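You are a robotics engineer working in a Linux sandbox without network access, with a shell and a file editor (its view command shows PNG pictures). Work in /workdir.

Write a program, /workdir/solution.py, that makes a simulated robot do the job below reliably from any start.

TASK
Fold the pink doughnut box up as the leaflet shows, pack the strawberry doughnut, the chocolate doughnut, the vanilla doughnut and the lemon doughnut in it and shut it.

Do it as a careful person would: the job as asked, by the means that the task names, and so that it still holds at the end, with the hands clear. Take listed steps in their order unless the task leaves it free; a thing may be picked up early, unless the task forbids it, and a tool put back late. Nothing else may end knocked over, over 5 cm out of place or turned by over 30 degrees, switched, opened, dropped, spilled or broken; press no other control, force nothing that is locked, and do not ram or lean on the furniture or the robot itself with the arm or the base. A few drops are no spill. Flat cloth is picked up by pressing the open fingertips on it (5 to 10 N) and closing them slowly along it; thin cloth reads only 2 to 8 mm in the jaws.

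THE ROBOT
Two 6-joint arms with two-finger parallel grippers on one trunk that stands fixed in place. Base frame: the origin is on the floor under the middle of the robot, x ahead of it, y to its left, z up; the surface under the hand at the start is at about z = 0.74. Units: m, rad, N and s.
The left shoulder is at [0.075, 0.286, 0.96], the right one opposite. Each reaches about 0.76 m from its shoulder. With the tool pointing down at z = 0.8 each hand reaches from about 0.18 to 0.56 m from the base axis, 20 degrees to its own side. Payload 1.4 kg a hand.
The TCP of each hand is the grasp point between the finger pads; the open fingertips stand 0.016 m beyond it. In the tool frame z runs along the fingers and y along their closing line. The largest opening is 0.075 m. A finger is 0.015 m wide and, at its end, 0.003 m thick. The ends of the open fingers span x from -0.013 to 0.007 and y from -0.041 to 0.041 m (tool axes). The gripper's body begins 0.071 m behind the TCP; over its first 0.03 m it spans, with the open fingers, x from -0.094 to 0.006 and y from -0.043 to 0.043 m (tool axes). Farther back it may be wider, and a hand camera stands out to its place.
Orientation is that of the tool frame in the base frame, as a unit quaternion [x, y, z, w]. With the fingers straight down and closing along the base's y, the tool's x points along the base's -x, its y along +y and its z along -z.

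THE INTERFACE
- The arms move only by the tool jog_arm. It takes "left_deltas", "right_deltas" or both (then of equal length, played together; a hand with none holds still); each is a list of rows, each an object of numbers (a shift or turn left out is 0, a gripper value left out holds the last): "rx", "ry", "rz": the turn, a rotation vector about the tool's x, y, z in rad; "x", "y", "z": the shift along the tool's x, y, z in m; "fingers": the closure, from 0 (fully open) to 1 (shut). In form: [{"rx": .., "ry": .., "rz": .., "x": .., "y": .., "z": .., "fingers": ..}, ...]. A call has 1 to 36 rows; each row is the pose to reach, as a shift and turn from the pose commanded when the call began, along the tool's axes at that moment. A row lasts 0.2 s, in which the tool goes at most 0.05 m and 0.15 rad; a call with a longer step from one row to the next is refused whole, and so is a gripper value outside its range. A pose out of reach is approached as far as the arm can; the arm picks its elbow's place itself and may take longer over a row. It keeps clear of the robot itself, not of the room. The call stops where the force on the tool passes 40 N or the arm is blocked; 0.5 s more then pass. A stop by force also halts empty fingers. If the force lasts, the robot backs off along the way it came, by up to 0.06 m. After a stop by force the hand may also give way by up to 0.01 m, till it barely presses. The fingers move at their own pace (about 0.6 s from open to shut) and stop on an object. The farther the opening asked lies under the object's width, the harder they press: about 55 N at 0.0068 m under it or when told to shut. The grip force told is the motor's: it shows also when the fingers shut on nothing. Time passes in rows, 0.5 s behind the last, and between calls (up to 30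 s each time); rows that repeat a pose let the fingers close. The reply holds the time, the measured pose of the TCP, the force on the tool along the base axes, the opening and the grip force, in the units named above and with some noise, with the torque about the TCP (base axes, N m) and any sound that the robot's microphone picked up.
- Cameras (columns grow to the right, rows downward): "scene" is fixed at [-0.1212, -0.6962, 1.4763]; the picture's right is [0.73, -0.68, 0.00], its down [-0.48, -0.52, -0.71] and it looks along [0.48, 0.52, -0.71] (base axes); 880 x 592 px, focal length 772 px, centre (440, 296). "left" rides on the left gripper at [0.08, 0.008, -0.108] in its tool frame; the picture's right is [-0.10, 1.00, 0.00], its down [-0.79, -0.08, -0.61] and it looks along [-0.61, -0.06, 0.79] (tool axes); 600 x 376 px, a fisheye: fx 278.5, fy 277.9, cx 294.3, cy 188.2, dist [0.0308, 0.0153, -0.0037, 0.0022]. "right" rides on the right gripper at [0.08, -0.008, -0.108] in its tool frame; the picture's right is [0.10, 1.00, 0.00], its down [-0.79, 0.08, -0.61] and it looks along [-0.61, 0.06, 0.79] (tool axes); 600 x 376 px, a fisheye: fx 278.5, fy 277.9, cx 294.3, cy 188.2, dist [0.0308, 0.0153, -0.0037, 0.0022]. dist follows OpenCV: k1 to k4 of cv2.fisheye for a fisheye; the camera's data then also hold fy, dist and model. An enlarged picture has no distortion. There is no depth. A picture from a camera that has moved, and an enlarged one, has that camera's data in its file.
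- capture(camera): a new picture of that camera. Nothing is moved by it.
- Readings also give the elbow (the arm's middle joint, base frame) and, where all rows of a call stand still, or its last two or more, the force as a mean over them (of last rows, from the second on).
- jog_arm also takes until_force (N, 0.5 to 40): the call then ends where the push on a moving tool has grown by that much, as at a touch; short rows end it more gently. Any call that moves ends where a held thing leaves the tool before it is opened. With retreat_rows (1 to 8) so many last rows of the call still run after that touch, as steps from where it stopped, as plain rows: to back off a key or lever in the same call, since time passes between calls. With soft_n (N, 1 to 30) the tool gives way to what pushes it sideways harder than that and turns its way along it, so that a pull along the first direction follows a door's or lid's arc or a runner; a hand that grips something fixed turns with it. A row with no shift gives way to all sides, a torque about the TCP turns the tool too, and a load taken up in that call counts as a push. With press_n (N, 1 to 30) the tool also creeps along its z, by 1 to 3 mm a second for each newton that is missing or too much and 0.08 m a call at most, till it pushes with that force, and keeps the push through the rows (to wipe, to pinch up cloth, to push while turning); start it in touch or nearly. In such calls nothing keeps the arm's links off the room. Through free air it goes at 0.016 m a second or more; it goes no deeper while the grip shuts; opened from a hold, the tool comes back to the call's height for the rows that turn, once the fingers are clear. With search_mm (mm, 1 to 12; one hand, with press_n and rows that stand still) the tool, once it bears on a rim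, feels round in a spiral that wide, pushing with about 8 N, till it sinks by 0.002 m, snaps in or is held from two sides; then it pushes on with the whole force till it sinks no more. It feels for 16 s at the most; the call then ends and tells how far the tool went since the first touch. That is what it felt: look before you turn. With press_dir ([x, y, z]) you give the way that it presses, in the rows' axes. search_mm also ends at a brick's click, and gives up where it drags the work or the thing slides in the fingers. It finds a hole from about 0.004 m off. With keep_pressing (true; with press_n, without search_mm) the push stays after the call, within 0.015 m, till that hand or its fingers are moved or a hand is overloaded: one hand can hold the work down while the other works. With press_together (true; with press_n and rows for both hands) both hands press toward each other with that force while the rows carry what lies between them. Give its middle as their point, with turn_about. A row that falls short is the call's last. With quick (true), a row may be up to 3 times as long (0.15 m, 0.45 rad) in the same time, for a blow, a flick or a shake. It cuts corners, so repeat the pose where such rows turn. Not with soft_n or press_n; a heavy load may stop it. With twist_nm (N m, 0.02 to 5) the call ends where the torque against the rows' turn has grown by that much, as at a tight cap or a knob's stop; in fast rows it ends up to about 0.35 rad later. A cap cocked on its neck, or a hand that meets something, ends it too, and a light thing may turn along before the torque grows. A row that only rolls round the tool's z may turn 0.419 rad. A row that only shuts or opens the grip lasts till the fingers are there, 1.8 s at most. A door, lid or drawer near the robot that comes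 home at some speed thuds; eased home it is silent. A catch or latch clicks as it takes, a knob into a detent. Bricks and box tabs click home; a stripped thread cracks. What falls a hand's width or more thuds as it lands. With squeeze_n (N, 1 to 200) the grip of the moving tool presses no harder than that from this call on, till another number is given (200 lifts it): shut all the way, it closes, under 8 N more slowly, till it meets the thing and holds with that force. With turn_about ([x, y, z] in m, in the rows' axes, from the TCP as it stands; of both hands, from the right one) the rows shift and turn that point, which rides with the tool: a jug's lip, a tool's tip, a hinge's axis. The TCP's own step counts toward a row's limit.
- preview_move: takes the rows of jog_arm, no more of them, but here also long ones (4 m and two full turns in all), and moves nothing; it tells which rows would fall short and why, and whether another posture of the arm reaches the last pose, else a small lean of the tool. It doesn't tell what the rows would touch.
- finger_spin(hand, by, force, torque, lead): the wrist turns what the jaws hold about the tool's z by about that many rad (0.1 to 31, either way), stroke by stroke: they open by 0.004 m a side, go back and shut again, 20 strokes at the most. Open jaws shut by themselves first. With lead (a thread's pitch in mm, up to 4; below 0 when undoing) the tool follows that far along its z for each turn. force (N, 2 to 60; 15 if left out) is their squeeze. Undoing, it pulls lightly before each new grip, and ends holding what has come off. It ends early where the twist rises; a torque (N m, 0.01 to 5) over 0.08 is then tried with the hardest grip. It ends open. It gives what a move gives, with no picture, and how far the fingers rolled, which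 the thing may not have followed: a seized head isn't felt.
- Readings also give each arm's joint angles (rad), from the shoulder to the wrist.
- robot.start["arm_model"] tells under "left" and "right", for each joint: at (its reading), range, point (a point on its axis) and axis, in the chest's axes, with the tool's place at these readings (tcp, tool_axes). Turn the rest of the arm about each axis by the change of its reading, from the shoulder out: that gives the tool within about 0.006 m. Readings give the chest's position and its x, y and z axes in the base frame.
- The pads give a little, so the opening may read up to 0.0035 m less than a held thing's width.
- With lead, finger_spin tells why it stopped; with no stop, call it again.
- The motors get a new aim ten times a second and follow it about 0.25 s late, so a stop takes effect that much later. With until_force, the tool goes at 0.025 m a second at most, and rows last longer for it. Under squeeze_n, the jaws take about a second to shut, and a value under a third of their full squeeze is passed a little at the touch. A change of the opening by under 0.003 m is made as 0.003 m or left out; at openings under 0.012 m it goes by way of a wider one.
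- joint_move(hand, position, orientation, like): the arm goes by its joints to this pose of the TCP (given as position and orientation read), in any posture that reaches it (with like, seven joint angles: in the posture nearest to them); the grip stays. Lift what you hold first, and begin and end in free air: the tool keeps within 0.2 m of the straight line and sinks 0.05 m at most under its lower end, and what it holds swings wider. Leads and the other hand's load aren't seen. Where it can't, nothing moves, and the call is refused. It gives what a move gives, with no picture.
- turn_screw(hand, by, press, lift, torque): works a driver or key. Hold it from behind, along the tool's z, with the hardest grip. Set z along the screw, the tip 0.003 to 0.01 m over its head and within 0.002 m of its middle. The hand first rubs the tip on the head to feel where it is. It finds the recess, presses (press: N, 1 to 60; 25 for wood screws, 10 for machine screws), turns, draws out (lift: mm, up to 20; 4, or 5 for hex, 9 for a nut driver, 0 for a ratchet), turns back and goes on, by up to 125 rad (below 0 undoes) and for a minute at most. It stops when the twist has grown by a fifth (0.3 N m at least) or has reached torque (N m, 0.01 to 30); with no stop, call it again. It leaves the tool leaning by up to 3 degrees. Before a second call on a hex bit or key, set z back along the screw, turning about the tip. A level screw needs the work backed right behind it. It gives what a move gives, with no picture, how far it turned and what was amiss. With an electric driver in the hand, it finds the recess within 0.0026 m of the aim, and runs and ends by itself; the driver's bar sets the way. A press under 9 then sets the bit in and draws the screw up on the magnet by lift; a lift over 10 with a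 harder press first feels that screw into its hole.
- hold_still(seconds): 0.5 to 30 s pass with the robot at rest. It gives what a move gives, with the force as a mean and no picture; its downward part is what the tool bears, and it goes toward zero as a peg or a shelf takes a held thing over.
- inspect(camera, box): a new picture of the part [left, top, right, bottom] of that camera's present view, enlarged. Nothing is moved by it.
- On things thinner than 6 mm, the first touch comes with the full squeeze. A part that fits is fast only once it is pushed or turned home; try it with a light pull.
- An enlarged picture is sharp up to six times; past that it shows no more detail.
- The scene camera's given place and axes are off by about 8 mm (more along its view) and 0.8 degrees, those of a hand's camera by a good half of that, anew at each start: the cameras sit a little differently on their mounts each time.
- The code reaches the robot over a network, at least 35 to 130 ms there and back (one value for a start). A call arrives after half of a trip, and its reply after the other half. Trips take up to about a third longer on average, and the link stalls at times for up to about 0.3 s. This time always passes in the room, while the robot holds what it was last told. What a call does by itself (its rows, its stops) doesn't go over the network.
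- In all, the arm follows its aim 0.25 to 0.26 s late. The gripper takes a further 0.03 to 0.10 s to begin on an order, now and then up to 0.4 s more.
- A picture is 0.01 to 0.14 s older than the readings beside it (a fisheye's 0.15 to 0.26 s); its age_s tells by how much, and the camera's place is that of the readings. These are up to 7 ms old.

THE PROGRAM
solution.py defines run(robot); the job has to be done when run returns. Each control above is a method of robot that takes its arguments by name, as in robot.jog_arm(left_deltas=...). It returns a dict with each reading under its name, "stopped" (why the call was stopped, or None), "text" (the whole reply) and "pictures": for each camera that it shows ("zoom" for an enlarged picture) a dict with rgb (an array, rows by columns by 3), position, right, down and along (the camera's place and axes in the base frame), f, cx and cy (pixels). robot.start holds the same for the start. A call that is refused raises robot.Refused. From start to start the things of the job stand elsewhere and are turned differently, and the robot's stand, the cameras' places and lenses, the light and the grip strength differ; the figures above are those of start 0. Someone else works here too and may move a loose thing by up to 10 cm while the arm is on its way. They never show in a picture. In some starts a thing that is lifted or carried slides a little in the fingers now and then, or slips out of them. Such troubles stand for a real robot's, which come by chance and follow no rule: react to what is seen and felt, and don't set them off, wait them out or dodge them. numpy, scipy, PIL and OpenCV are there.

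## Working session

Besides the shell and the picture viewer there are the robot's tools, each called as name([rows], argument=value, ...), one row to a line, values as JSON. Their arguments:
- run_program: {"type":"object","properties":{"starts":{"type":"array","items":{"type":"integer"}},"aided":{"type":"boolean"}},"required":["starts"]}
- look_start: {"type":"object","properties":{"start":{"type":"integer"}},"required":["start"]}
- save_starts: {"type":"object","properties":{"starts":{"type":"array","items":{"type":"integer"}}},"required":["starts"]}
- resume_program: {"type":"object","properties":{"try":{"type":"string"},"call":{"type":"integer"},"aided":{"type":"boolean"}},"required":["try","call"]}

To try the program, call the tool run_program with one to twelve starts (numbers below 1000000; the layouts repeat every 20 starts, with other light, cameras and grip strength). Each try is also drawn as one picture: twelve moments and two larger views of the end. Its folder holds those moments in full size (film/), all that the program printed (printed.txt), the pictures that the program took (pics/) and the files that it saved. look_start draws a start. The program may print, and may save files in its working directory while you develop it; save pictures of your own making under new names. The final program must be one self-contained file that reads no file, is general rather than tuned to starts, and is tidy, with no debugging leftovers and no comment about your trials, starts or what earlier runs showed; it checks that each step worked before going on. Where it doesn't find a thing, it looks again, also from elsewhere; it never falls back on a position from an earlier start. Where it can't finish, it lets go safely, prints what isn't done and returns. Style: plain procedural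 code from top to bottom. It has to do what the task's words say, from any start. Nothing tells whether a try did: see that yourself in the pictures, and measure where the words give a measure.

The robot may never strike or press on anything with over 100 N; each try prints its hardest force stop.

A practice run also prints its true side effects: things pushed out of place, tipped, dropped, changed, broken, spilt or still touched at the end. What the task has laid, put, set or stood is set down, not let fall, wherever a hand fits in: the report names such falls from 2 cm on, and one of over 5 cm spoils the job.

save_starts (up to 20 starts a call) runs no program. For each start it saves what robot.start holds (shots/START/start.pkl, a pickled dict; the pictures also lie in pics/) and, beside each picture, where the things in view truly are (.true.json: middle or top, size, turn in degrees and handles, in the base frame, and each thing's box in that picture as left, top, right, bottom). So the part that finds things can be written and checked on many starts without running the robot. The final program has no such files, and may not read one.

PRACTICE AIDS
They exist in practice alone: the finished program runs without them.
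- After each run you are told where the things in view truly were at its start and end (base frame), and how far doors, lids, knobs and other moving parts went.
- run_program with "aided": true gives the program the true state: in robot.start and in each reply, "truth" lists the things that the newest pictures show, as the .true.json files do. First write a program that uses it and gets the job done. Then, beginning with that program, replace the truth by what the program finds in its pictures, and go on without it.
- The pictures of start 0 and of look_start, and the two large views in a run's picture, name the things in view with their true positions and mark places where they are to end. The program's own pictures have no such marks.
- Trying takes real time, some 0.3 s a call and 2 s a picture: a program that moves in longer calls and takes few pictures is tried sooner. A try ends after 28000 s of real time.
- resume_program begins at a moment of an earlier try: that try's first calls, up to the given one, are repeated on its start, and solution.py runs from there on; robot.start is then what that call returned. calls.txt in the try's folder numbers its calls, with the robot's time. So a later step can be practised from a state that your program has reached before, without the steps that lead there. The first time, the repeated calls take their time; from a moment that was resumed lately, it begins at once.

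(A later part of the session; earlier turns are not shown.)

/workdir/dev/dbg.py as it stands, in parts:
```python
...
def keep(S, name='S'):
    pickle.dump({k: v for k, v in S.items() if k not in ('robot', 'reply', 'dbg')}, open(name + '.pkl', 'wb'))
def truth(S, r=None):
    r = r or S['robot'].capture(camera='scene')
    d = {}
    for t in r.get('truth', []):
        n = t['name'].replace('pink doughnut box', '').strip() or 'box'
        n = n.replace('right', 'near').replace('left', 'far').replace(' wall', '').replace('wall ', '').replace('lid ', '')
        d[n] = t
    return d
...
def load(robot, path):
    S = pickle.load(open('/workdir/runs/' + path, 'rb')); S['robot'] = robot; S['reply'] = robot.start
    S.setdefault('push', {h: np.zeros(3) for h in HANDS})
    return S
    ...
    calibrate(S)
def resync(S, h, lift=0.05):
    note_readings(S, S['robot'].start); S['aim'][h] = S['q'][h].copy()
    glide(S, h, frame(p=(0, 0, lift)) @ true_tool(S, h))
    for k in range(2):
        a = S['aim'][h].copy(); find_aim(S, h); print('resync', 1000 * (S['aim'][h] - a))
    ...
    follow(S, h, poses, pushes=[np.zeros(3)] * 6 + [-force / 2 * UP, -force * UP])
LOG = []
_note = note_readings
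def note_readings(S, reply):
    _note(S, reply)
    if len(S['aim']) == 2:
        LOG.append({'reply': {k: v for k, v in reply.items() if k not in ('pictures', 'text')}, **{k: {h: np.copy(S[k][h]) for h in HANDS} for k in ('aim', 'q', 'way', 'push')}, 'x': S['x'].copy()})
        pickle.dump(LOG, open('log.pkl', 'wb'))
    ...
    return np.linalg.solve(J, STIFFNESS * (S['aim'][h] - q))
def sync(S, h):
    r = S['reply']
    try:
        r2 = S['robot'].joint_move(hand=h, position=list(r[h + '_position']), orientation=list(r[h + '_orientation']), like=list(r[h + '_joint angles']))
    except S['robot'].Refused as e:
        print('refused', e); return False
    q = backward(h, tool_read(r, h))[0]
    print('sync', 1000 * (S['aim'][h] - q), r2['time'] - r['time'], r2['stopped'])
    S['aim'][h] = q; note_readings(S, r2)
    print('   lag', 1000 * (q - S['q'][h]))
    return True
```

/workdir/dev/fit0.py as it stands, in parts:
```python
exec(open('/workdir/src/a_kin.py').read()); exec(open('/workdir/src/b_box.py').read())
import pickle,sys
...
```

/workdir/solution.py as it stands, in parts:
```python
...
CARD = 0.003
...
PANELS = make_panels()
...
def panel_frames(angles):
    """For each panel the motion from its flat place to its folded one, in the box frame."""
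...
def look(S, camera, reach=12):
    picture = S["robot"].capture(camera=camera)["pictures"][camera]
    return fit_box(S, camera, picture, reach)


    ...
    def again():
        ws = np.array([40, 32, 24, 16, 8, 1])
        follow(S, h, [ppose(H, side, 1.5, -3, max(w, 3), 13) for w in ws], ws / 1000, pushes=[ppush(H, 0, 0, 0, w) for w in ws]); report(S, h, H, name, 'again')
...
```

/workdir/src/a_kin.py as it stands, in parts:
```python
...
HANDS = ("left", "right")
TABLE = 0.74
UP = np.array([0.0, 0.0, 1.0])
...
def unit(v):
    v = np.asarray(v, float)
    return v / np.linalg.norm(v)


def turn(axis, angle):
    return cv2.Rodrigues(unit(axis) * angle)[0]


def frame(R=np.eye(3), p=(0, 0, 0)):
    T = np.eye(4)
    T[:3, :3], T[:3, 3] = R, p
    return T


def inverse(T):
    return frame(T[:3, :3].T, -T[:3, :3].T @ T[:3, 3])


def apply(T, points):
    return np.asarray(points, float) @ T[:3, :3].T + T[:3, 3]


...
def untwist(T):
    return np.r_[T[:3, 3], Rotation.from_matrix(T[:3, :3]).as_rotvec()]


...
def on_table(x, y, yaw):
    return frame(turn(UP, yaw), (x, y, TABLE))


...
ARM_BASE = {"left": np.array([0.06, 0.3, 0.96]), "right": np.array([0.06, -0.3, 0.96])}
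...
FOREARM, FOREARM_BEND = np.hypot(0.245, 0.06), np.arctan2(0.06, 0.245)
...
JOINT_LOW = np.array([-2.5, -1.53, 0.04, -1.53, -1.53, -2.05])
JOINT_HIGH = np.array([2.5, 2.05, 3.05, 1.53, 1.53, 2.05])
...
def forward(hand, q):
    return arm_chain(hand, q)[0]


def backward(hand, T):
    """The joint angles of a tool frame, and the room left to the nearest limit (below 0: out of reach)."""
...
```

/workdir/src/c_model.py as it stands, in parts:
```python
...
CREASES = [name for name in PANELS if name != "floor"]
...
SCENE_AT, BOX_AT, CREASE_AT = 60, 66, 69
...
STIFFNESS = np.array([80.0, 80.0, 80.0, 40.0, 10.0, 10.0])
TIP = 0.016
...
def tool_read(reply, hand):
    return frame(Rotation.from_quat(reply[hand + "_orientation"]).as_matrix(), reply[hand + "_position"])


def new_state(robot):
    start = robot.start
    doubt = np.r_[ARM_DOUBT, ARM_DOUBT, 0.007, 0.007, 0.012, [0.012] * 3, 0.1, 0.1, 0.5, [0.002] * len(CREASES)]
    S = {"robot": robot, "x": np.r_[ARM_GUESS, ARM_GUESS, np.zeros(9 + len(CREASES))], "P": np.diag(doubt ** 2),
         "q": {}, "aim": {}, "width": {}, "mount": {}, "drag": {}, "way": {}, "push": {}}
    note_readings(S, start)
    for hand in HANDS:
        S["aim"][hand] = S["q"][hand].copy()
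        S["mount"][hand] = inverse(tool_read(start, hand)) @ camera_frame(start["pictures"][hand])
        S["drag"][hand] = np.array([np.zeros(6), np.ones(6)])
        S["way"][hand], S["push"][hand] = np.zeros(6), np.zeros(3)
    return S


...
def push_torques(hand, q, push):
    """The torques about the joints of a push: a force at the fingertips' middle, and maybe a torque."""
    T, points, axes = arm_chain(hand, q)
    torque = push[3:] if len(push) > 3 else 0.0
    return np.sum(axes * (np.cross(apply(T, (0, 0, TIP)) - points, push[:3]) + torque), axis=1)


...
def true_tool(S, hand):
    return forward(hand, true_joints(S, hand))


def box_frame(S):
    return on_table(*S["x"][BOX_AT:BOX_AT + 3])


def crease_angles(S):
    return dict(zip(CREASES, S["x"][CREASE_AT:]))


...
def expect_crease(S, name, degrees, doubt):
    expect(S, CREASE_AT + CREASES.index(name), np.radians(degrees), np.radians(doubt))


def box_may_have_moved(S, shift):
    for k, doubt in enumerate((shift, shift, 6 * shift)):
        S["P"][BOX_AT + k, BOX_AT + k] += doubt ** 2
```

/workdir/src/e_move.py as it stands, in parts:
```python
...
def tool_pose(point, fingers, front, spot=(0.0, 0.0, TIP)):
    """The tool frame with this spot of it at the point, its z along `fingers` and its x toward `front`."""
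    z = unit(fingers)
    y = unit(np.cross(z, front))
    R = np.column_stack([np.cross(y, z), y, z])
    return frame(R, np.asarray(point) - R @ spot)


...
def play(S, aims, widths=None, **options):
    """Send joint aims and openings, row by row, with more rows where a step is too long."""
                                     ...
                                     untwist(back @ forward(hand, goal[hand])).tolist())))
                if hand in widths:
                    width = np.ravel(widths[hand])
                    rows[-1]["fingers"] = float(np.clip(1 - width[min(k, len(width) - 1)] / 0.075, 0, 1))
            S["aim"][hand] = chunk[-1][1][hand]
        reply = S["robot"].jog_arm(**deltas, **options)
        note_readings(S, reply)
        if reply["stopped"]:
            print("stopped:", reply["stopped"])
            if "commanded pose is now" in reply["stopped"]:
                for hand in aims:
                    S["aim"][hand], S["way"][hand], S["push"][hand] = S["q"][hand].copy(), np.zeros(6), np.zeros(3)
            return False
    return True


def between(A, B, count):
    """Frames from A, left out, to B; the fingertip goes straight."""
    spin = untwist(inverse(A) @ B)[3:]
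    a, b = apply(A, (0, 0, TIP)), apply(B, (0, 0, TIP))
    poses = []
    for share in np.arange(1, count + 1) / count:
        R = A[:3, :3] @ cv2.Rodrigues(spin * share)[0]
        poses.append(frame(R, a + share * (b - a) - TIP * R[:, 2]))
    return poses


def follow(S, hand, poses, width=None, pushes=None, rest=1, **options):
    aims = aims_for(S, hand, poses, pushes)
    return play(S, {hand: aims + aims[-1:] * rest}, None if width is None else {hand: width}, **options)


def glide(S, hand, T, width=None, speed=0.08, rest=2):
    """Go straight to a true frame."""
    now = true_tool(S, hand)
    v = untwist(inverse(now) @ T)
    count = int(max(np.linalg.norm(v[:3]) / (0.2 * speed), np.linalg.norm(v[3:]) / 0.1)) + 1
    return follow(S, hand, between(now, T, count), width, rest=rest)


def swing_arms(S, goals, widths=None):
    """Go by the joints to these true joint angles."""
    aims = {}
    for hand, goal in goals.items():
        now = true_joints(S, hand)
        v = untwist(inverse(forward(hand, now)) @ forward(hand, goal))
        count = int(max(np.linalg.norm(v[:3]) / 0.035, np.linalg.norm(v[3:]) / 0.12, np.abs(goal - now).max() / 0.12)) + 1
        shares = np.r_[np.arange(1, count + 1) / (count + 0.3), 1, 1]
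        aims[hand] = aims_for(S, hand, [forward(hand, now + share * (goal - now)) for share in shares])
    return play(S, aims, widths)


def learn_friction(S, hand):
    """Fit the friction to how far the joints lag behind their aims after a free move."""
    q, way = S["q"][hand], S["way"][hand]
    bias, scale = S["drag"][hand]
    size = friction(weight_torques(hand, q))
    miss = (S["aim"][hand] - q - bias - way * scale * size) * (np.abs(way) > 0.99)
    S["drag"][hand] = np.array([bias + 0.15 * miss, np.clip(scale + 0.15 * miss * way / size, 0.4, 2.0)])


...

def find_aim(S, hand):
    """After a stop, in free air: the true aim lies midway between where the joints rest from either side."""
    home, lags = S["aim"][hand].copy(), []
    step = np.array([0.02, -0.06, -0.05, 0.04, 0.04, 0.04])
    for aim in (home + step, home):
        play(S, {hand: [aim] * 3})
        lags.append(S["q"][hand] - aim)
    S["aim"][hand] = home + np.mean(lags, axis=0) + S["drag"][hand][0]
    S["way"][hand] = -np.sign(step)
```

```bash
cd /workdir
python3 - <<'E'
p='src/a_kin.py'; s=open(p).read()
s=s.replace('''def inverse(T):''','''def shifted(T, shift):
    return frame(p=shift) @ T


def inverse(T):''')
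s+='''

def room_at(q):
    """How far these joint angles are from the nearest limit or from the stretched arm."""
    return min(np.min(q - JOINT_LOW), np.min(JOINT_HIGH - q), q[2] - FOREARM_BEND - 0.28)
'''
open(p,'w').write(s)
p='src/c_model.py'; s=open(p).read()
s=s.replace('''"way": {}, "push": {}}''','''"way": {}, "push": {}, "astray": set()}''')
s+='''

def crease_frame(S, name, degrees=0.0):
    """The frame of a panel when folded so far: origin on its crease, x out along it, z off its inner face."""
    panel = PANELS[name]
    flat = frame(np.column_stack([panel["way"], -panel["axis"], UP]), panel["point"])
    return box_frame(S) @ panel_frames(crease_angles(S))[panel["parent"]] @ flat @ folded(degrees)


def folded(degrees):
    return frame(turn((0, -1, 0), np.radians(degrees)))


def degrees_of(S, name):
    return np.degrees(crease_angles(S)[name])
'''
open(p,'w').write(s)
p='src/e_move.py'; s=open(p).read()
a=s.index('            print("stopped:"'); b=s.index('def between')
s=s[:a]+'''            print("stopped:", reply["stopped"])  #dev
            for hand in HANDS:
                S["aim"][hand], S["way"][hand], S["push"][hand] = S["q"][hand].copy(), np.zeros(6), np.zeros(3)
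                S["astray"].add(hand)
            return False
    return True


def wait(S, seconds):
    note_readings(S, S["robot"].hold_still(seconds=seconds))


'''+s[b:]
a=s.index('def swing_arms'); b=s.index('def learn_friction')
s=s[:a]+'''def arc(hand, A, B):
    """Frames from A, left out, to B, on the way that the joints take evenly."""
    a, b = backward(hand, A)[0], backward(hand, B)[0]
    v = untwist(inverse(A) @ B)
    count = int(max(np.linalg.norm(v[:3]) / 0.035, np.linalg.norm(v[3:]) / 0.12, np.abs(b - a).max() / 0.12)) + 1
    return [forward(hand, a + (b - a) * (k + 1) / count) for k in range(count)]


def raised(hand, T, height):
    """The frame lifted till its fingertips are this high over the table, drawn in where the arm is too short."""
    T = shifted(T, max(0.0, TABLE + height - apply(T, (0, 0, TIP))[2]) * UP)
    for _ in range(15):
        if backward(hand, T)[1] > 0.03:
            break
        T = shifted(T, 0.01 * unit((ARM_BASE[hand] - T[:3, 3]) * (1, 1, 0)))
    return T


def travel(S, hand, T, width=None, height=0.09):
    """Go up to this height, across, and down to a true frame."""
    now = true_tool(S, hand)
    up, over = raised(hand, now, height), raised(hand, T, height)
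    rise, fall = (int(np.linalg.norm(B[:3, 3] - A[:3, 3]) / 0.025 + 0.9) for A, B in ((now, up), (over, T)))
    poses = between(now, up, rise) + arc(hand, up, over) + between(over, T, fall + 1)
    widths = None if width is None else [S["width"][hand]] * rise + [width]
    arrived = follow(S, hand, poses, widths if rise and width is not None else width, rest=2)
    if arrived:
        learn_friction(S, hand)
    return arrived


'''+s[b:]
a=s.index('def find_aim')
s=s[:a]+'''def find_aim(S, hand):
    """After a stop, in free air: make the arm's aim a known one again."""
    reply = S["reply"]
    try:
        note_readings(S, S["robot"].joint_move(hand=hand, position=list(reply[hand + "_position"]),
                                               orientation=list(reply[hand + "_orientation"]),
                                               like=list(reply[hand + "_joint angles"])))
        S["aim"][hand] = backward(hand, tool_read(reply, hand))[0]
    except S["robot"].Refused:
        step = np.array([0.02, -0.06, -0.05, 0.04, 0.04, 0.04])
        for _ in range(2):
            home, lags = S["aim"][hand].copy(), []
            for aim in (home + step, home):
                play(S, {hand: [aim] * 3})
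                lags.append(S["q"][hand] - aim)
            S["aim"][hand] = home + np.mean(lags, axis=0) + S["drag"][hand][0]
    S["way"][hand] = np.zeros(6)
    S["astray"].discard(hand)


def withdraw(S, hand, width=None, distance=0.06):
    """Ease off, draw the fingers back along themselves, and find the aim again if a stop lost it."""
    T = true_tool(S, hand)
    back = unit(UP - T[:3, 2])
    poses = [T] + [shifted(T, share * distance * back) for share in (0.05, 0.2, 0.5, 1.0)]
    follow(S, hand, poses, width, pushes=[0.4 * S["push"][hand]] + [np.zeros(3)] * 4)
    if hand in S["astray"]:
        find_aim(S, hand)
'''
open(p,'w').write(s)
p='dev/dbg.py'; s=open(p).read()
s=s.replace("S.setdefault('push', {h: np.zeros(3) for h in HANDS})","S.setdefault('push', {h: np.zeros(3) for h in HANDS}); S.setdefault('astray', set())")
a=s.index('def resync'); b=s.index('LOG = []')
s=s[:a]+s[b:]
s=s[:s.index('def sync')]
s+='''def swing_arms(S, goals, widths=None):
    for h, q in goals.items(): travel(S, h, forward(h, q), widths and widths[h])
def trace(S, label, name=None, hand='right'):
    d = truth(S, S['reply']); b = d.get('box'); out = ['%.0f' % S['reply']['time'], label]
    if name:
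        w = S['width'][hand]; T = inverse(crease_frame(S, name)) @ true_tool(S, hand)
        out += ['w %.1f' % (w * 1000), S['reply'][hand + '_gripper_force'], 1000 * apply(T, (0, 0, TIP)), S['reply'][hand + '_wrist_force'], d[name]['now'] if name in d else '?']
    if b: out += [1000 * (np.array(b['centre'][:2]) - S['x'][BOX_AT:BOX_AT + 2]), '%.0f' % ((b['yaw'] + 360) % 360 - 180 - np.degrees(S['x'][BOX_AT + 2]))]
    print(*out)
def compare(S, label=''):
    d = truth(S, S['reply']); b = d.get('box')
    print('%.0f' % S['reply']['time'], label, {k: '%.0f/%.0f' % (degrees_of(S, k), v['now']) for k, v in d.items() if k in CREASES and max(abs(v['now']), abs(degrees_of(S, k))) > 1.5},
          S['x'][BOX_AT:BOX_AT + 2] * 1000, '%.1f' % np.degrees(S['x'][BOX_AT + 2]), (b['centre'][:2], (b['yaw'] + 360) % 360 - 180) if b else '')
'''
s=s.replace('''        n = n.replace('right', 'near').replace('left', 'far').replace(' wall', '').replace('wall ', '').replace('lid ', '')''','''        n = n.replace('right', 'near').replace('left', 'far').replace(' wall', '').replace('wall ', '').replace('lid ', '')''')
open(p,'w').write(s)
E
cat > src/f_fold.py <<'E'


# ---------------------------------------------------------------- folding a panel that lies on the table
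# A crease keeps about 0.6 of the angle at which it is held for some seconds, so each fold goes well past its mark.

KEPT, CREASE_TIME, CREASE_TORQUE = 0.6, 5.0, 0.22
OPEN, PINCH = 0.075, 0.001


def panel_length(name):
    """How far the middle of a panel's free edge lies from its crease."""
    return {"side": 0.0474, "inner": 0.0449, "flap": 0.0392}[name.split()[-1]]


def straddle_pose(H, side, inner, width, tilt, height=CARD / 2):
    """Jaws across the crease of frame H, the inner pad's tip so far out from it, the hand's top tilted inward."""
    R = folded(tilt)[:3, :3]
    return H @ tool_pose((inner, 0, height) + R[:, 0] * width / 2, -R[:, 2], (0, side, 0))


def straddle_push(H, down, inward, arm=0.0, lift=0.0):
    """A push down at `arm` inward of the fingertips' middle, one inward, and a torque that folds."""
    return np.r_[-down * UP - inward * H[:3, 0], -(arm * down + lift) * H[:3, 1]]


def about_crease(H, T, degrees):
    return H @ folded(degrees) @ inverse(H) @ T


def best_side(H):
    """Which way along the crease the hand's camera has to stand for the arm to be most at ease."""
    return max((1, -1), key=lambda side: min(backward("right", straddle_pose(H, side, 0, 0.05, tilt))[1]
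                                             for tilt in (0, 20, 35)))


def widest_turn(H, T, most, push):
    """How far, up to `most`, the right hand can turn about the crease while it pushes."""
    for degrees in np.arange(most, 20, -2):
        q, room = backward("right", about_crease(H, T, degrees))
        if room > 0.05 and room_at(q + push_torques("right", q, push) / STIFFNESS) > 0.06:
            return degrees
    return 20.0


def hover_at(S, name):
    """Bring the right hand over a crease and look at it."""
    H = crease_frame(S, name)
    travel(S, "right", straddle_pose(H, best_side(H), -0.02, 0.07, 0, 0.065), 0.07, height=0.065)
    box_may_have_moved(S, 0.003)
    seen = look(S, "right")
    compare(S, 'hover %.2f' % seen)  #dev


def land(S, T, width):
    """Set the right hand's fingertips down lightly."""
    return (glide(S, "right", shifted(T, 0.012 * UP), width)
            and follow(S, "right", between(true_tool(S, "right"), T, 2) + [T], pushes=[0 * UP, 0 * UP, -5 * UP]))


def bite(S, name):
    """Press one fingertip into the crease, close the other on the panel's edge, and turn both about the crease."""
    H, angle = crease_frame(S, name), degrees_of(S, name)
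    side, flat = best_side(H), angle < 6
    edge = apply(folded(angle), (panel_length(name), 0, -CARD / 2))[0]
    inner, tilt, share = (0.001, -3.6, 0.7) if flat else (-0.001, -2.0, 1.0)
    width = edge - inner
    if not (land(S, straddle_pose(H, side, inner - 0.008, width + 0.012, 0.85 * tilt), width + 0.012)
            and follow(S, "right", [straddle_pose(H, side, inner - 0.002, width, tilt)] * 3,
                       (width + 0.006, width), pushes=[-5 * UP] * 3, rest=0)):
        return withdraw(S, "right")
    middle = apply(inverse(H) @ true_tool(S, "right"), (0, 0, TIP))[0]
    H = H @ frame(p=(middle + S["width"]["right"] / 2 - edge - 0.001, 0, 0))
    T = straddle_pose(H, side, inner, width, tilt)
    pressing = [straddle_push(H, down, inward, share * width / 2) for down, inward in ((12, 0), (28, 0), (28, 6))]
    if follow(S, "right", [T] * 6, [width] * 4 + [width - 0.004], pushes=pressing + pressing[-1:] * 3, rest=0):
        trace(S, 'shut', name)  #dev
        turns = np.linspace(0, widest_turn(H, T, 44, -20 * UP), 7)[1:]
        pushes = [straddle_push(H, 28 - d / 5, 6 - d / 8, width / 2 * np.cos(np.radians(d)), CREASE_TORQUE) for d in turns]
        if follow(S, "right", [about_crease(H, T, d) for d in turns], pushes=pushes, rest=0):
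            trace(S, 'turned %.0f' % turns[-1], name)  #dev
            wait(S, CREASE_TIME - 1)
            trace(S, 'held', name)  #dev
        expect_crease(S, name, KEPT * (angle + turns[-1]) - 4, 10)
    withdraw(S, "right", width + np.array([-0.004, -0.004, 0.003, 0.009, 0.015]))


def raise_edge(S, name, degrees):
    """Bite till the panel stays at least so far up."""
    for _ in range(7):
        hover_at(S, name)
        if degrees_of(S, name) >= degrees:
            return True
        bite(S, name)
    return False


def clamp(S, name, depth=0.012):
    """Close the jaws on the faces of a panel that stands part way up, which brings it upright."""
    H, angle = crease_frame(S, name), degrees_of(S, name)
    side, tilt = best_side(H), -np.clip(50 - angle, 3, 18)
    edge = apply(folded(angle), (panel_length(name), 0, -CARD / 2))
    rise = max(0.0, edge[0] * np.sin(np.radians(-tilt)) - 0.001)
    inner = rise / np.tan(np.radians(angle)) - 0.002
    gap = edge[0] - inner + 0.014
    if not land(S, straddle_pose(H, side, inner - 0.006, gap, -3, CARD / 2 + 0.5 * rise), gap):
        return False
    widths = np.r_[gap - 0.008, np.linspace(gap - 0.014, PINCH, 7)]
    shares = np.minimum(widths / 0.025, 1)
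    poses = [straddle_pose(H, side, share * (inner + CARD / 2) - CARD / 2, max(width, CARD), share * tilt,
                           share * (rise + CARD / 2) + (1 - share) * depth) for width, share in zip(widths, shares)]
    done = follow(S, "right", poses, widths, pushes=[-9 * share * UP for share in shares], rest=2)
    trace(S, 'clamped', name)  #dev
    return done and 0.0012 < S["width"]["right"] < 0.005


def note_held_box(S, name):
    """The upright panel lies between the jaws: move the estimate of the box there."""
    H = crease_frame(S, name)
    T = inverse(H) @ true_tool(S, "right")
    tip = apply(T, (0, 0, TIP))
    S["x"][BOX_AT:BOX_AT + 2] += (tip[0] - tip[2] * T[0, 2] / T[2, 2]) * H[:2, 0]
    box_may_have_moved(S, 0.003)


def drag_box(S, goal):
    """Slide the box, held by a side, to this place and turn."""
    T = true_tool(S, "right")
    end = on_table(*goal) @ inverse(box_frame(S)) @ T
    count = int(max(np.linalg.norm(end[:3, 3] - T[:3, 3]) / 0.012, abs(goal[2] - S["x"][BOX_AT + 2]) / 0.04)) + 2
    follow(S, "right", between(T, end, count), pushes=[-2 * UP] * count, rest=2)
    B = true_tool(S, "right") @ inverse(T) @ box_frame(S)
    S["x"][BOX_AT:BOX_AT + 3] = B[0, 3], B[1, 3], np.arctan2(B[1, 0], B[0, 0])
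    box_may_have_moved(S, 0.004)


def overfold_side(S, name):
    """Turn the held side far inward, let its crease set, and let go of it upright."""
    H = crease_frame(S, name)
    side = np.sign(true_tool(S, "right")[:3, 0] @ H[:3, 1])
    T = straddle_pose(H, side, -CARD / 2, CARD, 0, 0.013)
    push = straddle_push(H, 3, 0, lift=CREASE_TORQUE)
    turns = np.linspace(0, widest_turn(H, T, 56, push), 9)
    if follow(S, "right", [about_crease(H, T, d) for d in turns], pushes=[push] * 9):
        trace(S, 'over %.0f' % turns[-1], name)  #dev
        wait(S, CREASE_TIME + 2)
        follow(S, "right", [about_crease(H, T, d) for d in np.r_[turns[-2::-1], -4]])
    expect_crease(S, name, KEPT * (90 + turns[-1]), 6)
    follow(S, "right", [true_tool(S, "right")] * 2, (0.01, 0.02), rest=0)
    withdraw(S, "right")


def fold_side(S, name, goal=None):
    """Fold a side up; with a goal, use it as the handle by which the box is brought there."""
    for _ in range(4):
        if not raise_edge(S, name, 33):
            return False
        if degrees_of(S, name) > 76:
            return True
        if clamp(S, name):
            note_held_box(S, name)
            if goal is not None:
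                drag_box(S, goal)
            overfold_side(S, name)
        else:
            expect_crease(S, name, degrees_of(S, name) + 5, 10)
            withdraw(S, "right", 0.05)
    return False
E
cat > mk.sh <<'E'
#!/bin/sh
cd /workdir; cat src/[a-y]_*.py dev/dbg.py "$@" > solution.py; python3 -c "import solution"
E
cat > dev/exp17.py <<'E'
def run(robot):
    S = load(robot, '007_start2/S.pkl')
    print(fold_side(S, 'near side', (0.35, -0.24, 0.0)))
    print(fold_side(S, 'far side'))
    keep(S)
E
./mk.sh dev/exp17.py
```

```text
(no output)
```

resume_program(try="007_start2", call=19, aided=true)

```text
start 2: the program ran to its end; ended at 219 s after 103 calls; force stops 3, the hardest at 47 N; side effects: none; picture: runs/027_start2/film.png
truly, at the start (base frame, m): pink doughnut box middle [0.439, -0.141, 0.741], turned 176.0 degrees; strawberry doughnut middle [0.399, 0.247, 0.755], turned 175.0 degrees; pink doughnut box inside top [0.439, -0.143, 0.743], turned 176.0 degrees; chocolate doughnut middle [0.392, 0.162, 0.755], turned -114.0 degrees; vanilla doughnut middle [0.484, 0.241, 0.754], turned -44.0 degrees; lemon doughnut middle [0.477, 0.156, 0.755], turned 25.0 degrees; pink doughnut box right side middle [0.324, -0.133, 0.741], turned to 0.0 degrees (shut 90.0, open 0.0); doughnut tray middle [0.438, 0.201, 0.745], turned -94.0 degrees; pink doughnut box right front ear middle [0.333, -0.01, 0.741], turned to -0.0 degrees (shut 90.0, open 0.0); pink doughnut box right back ear middle [0.315, -0.252, 0.741], turned to 0.0 degrees (shut 90.0, open 0.0); pink doughnut box inner wall middle [0.452, 0.034, 0.741], turned to 0.0 degrees (shut 90.0, open 0.0); pink doughnut box front wall middle [0.448, -0.021, 0.741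], turned to -0.0 degrees (shut 90.0, open 0.0); pink doughnut box wall top middle [0.45, 0.007, 0.741], turned to 0.0 degrees (shut 90.0, open 0.0); pink doughnut box back wall middle [0.43, -0.261, 0.741], turned to 0.0 degrees (shut 90.0, open 0.0); pink doughnut box left side middle [0.555, -0.149, 0.741], turned to 0.0 degrees (shut 90.0, open 0.0); pink doughnut box right lid wing middle [0.316, -0.372, 0.741], turned to 0.0 degrees (shut 90.0, open 0.0)
truly, at the end (base frame, m): pink doughnut box middle [0.466, -0.19, 0.741], turned 171.0 degrees; strawberry doughnut middle [0.399, 0.247, 0.755], turned 175.0 degrees; pink doughnut box inside top [0.466, -0.192, 0.743], turned 171.0 degrees; chocolate doughnut middle [0.392, 0.162, 0.755], turned -114.0 degrees; vanilla doughnut middle [0.484, 0.241, 0.754], turned -44.0 degrees; lemon doughnut middle [0.477, 0.156, 0.755], turned 25.0 degrees; pink doughnut box left side middle [0.58, -0.209, 0.742], turned to 0.9 degrees (shut 90.0, open 0.0); pink doughnut box front wall middle [0.486, -0.071, 0.742], turned to 0.0 degrees (shut 90.0, open 0.0); pink doughnut box back wall middle [0.446, -0.309, 0.742], turned to 0.0 degrees (shut 90.0, open 0.0); pink doughnut box left front ear middle [0.6, -0.088, 0.742], turned to 0.6 degrees (shut 90.0, open 0.0); pink doughnut box wall top middle [0.49, -0.044, 0.742], turned to 0.9 degrees (shut 90.0, open 0.0); pink doughnut box right side middle [0.353, -0.171, 0.75], turned to 19.7 degrees (shut 90.0, open 0.0); pink doughnut box left back ear middle [0.56, -0.328, 0.742], turned to 0.6 degrees (shut 90.0, open 0.0); pink doughnut box inner wall middle [0.495, -0.017, 0.742], turned to 0.8 degrees (shut 90.0, open 0.0); pink doughnut box right front ear middle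 [0.373, -0.051, 0.75], turned to -0.0 degrees (shut 90.0, open 0.0); pink doughnut box right back ear middle [0.334, -0.29, 0.75], turned to 0.6 degrees (shut 90.0, open 0.0)
truly, parts that move: pink doughnut box right side turns from 90 (shut) to 0 (open) degrees: 0 at the start, 0 to 59.8 on the way, 19.7 at the end; pink doughnut box right front ear turns from 90 (shut) to 0 (open) degrees: -0 at the start, -0 to 0.1 on the way, -0 at the end; pink doughnut box right back ear turns from 90 (shut) to 0 (open) degrees: 0 at the start, 0 to 0.6 on the way, 0.6 at the end; pink doughnut box inner wall turns from 90 (shut) to 0 (open) degrees: 0 at the start, 0 to 1 on the way, 0.8 at the end; pink doughnut box front wall turns from 90 (shut) to 0 (open) degrees: -0 at the start, -0.1 to 4.2 on the way, 0 at the end; pink doughnut box wall top turns from 90 (shut) to 0 (open) degrees: 0 at the start, 0 to 1.3 on the way, 0.9 at the end; pink doughnut box back wall turns from 90 (shut) to 0 (open) degrees: 0 at the start, -0.1 to 7.8 on the way, 0 at the end; pink doughnut box left side turns from 90 (shut) to 0 (open) degrees: 0 at the start, 0 to 1 on the way, 0.9 at the end
401.9 -172.1] -7.4 ([0.398, -0.17], -7.0)
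97 shut w 40.4 3.4 [22.5  4.6  1.1] [-0.6, 1.9, 13.4] 13.8 [-2.9  1.1] 0
99 turned 44 w 39.4 0.1 [15.6  5.  17.6] [-1.9, 0.2, 7.8] 23.4 [1.1 1.1] 0
103 held w 39.5 0.0 [15.8  5.5 18. ] [-2.0, 1.3, 6.8] 23.4 [1.1 1.1] 0
108 hover 0.83 {'near side': '24/24'} [ 404.6 -171. ] -7.5 ([0.403, -0.171], -8.0)
stopped: stopped in row 5 (right hand): the force on the tool passed its limit at 40 N (the readings are from after the stop); the commanded pose is now the measured one
114 hover 0.86 {'near side': '24/24'} [ 406.2 -172.6] -7.7 ([0.403, -0.171], -8.0)
120 shut w 40.9 0.4 [18.1  5.4  1.1] [-2.6, 0.8, 11.9] 1.1 [-3.2  2.6] 1
123 turned 44 w 40.5 0.0 [13.2  5.9 18.4] [-3.4, -0.3, 6.0] 12.7 [-3.2  2.6] 1
127 held w 40.5 0.0 [13.3  6.  18.5] [-2.9, 1.6, 5.2] 12.7 [-3.2  2.6] 1
False
132 hover 0.00 {'near side': '37/27', 'back': '0/8', 'front': '0/3', 'near wing': '0/3', 'lid': '0/3'} [ 406.2 -172.6] -7.7 ([0.58, -0.233], -31.0)
stopped: stopped in row 6 (right hand): the arm was blocked (hand on something outside); the commanded pose is now the measured one
143 hover 0.02 {'near side': '37/20'} [ 405.1 -178.9] -8.5 ([0.523, -0.204], -15.0)
150 shut w 43.0 1.0 [11.5 -1.7 -0.5] [5.0, -0.6, 18.0] 0.9 [116.9 -25.1] -6
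153 turned 44 w 42.1 0.1 [ 7.8 -1.9 13.9] [-0.6, -0.5, 13.3] 0.9 [113.9 -24.1] -6
158 held w 42.2 0.2 [ 8.1 -1.6 14.3] [-0.3, -1.1, 11.5] 0.9 [113.9 -24.1] -6
163 hover 0.02 {'near side': '37/20', 'far side': '22/1'} [ 404.9 -180.3] -8.3 ([0.518, -0.203], -15.0)
170 shut w 41.4 0.6 [ 9.4 -3.9  0.1] [0.3, -0.5, 20.3] 0.9 [113.1 -22.7] -7
172 turned 44 w 40.7 0.1 [ 6.6 -3.9 13.7] [-2.0, -0.6, 15.1] 0.9 [113.1 -22.7] -7
177 held w 40.7 0.0 [ 6.4 -3.2 14.2] [-2.0, -1.0, 14.0] 0.9 [113.1 -22.7] -7
182 hover 0.03 {'near side': '37/20', 'far side': '36/1'} [ 404.7 -181.5] -8.0 ([0.517, -0.203], -15.0)
188 clamped w 29.7 0.3 [18.1 -6.5  2.7] [-2.0, -0.1, 2.3] 0.9 [115.3 -20.5] -7
191 hover 0.02 {'near side': '37/20', 'far side': '41/1'} [ 404.8 -180.9] -8.0 ([0.519, -0.202], -15.0)
197 clamped w 0.0 35.7 [24.1  4.5 -3.1] [2.6, -1.2, 18.2] 0.9 [111.2 -20.1] -7
201 hover 0.02 {'far side': '46/1', 'near side': '37/20'} [ 404.9 -180.7] -8.1 ([0.493, -0.193], -12.0)
207 clamped w 0.0 39.1 [25.4 15.9 -2.7] [3.4, 1.2, 13.6] 0.9 [ 84.1 -11.3] -4
211 hover 0.06 {'far side': '51/1', 'near side': '37/20'} [ 404.4 -184.2] -7.8 ([0.475, -0.193], -10.0)
217 clamped w 0.0 38.2 [17.1 11.6 -2.4] [3.4, 0.3, 13.2] 0.9 [68.6 -7.8] -2
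False
```

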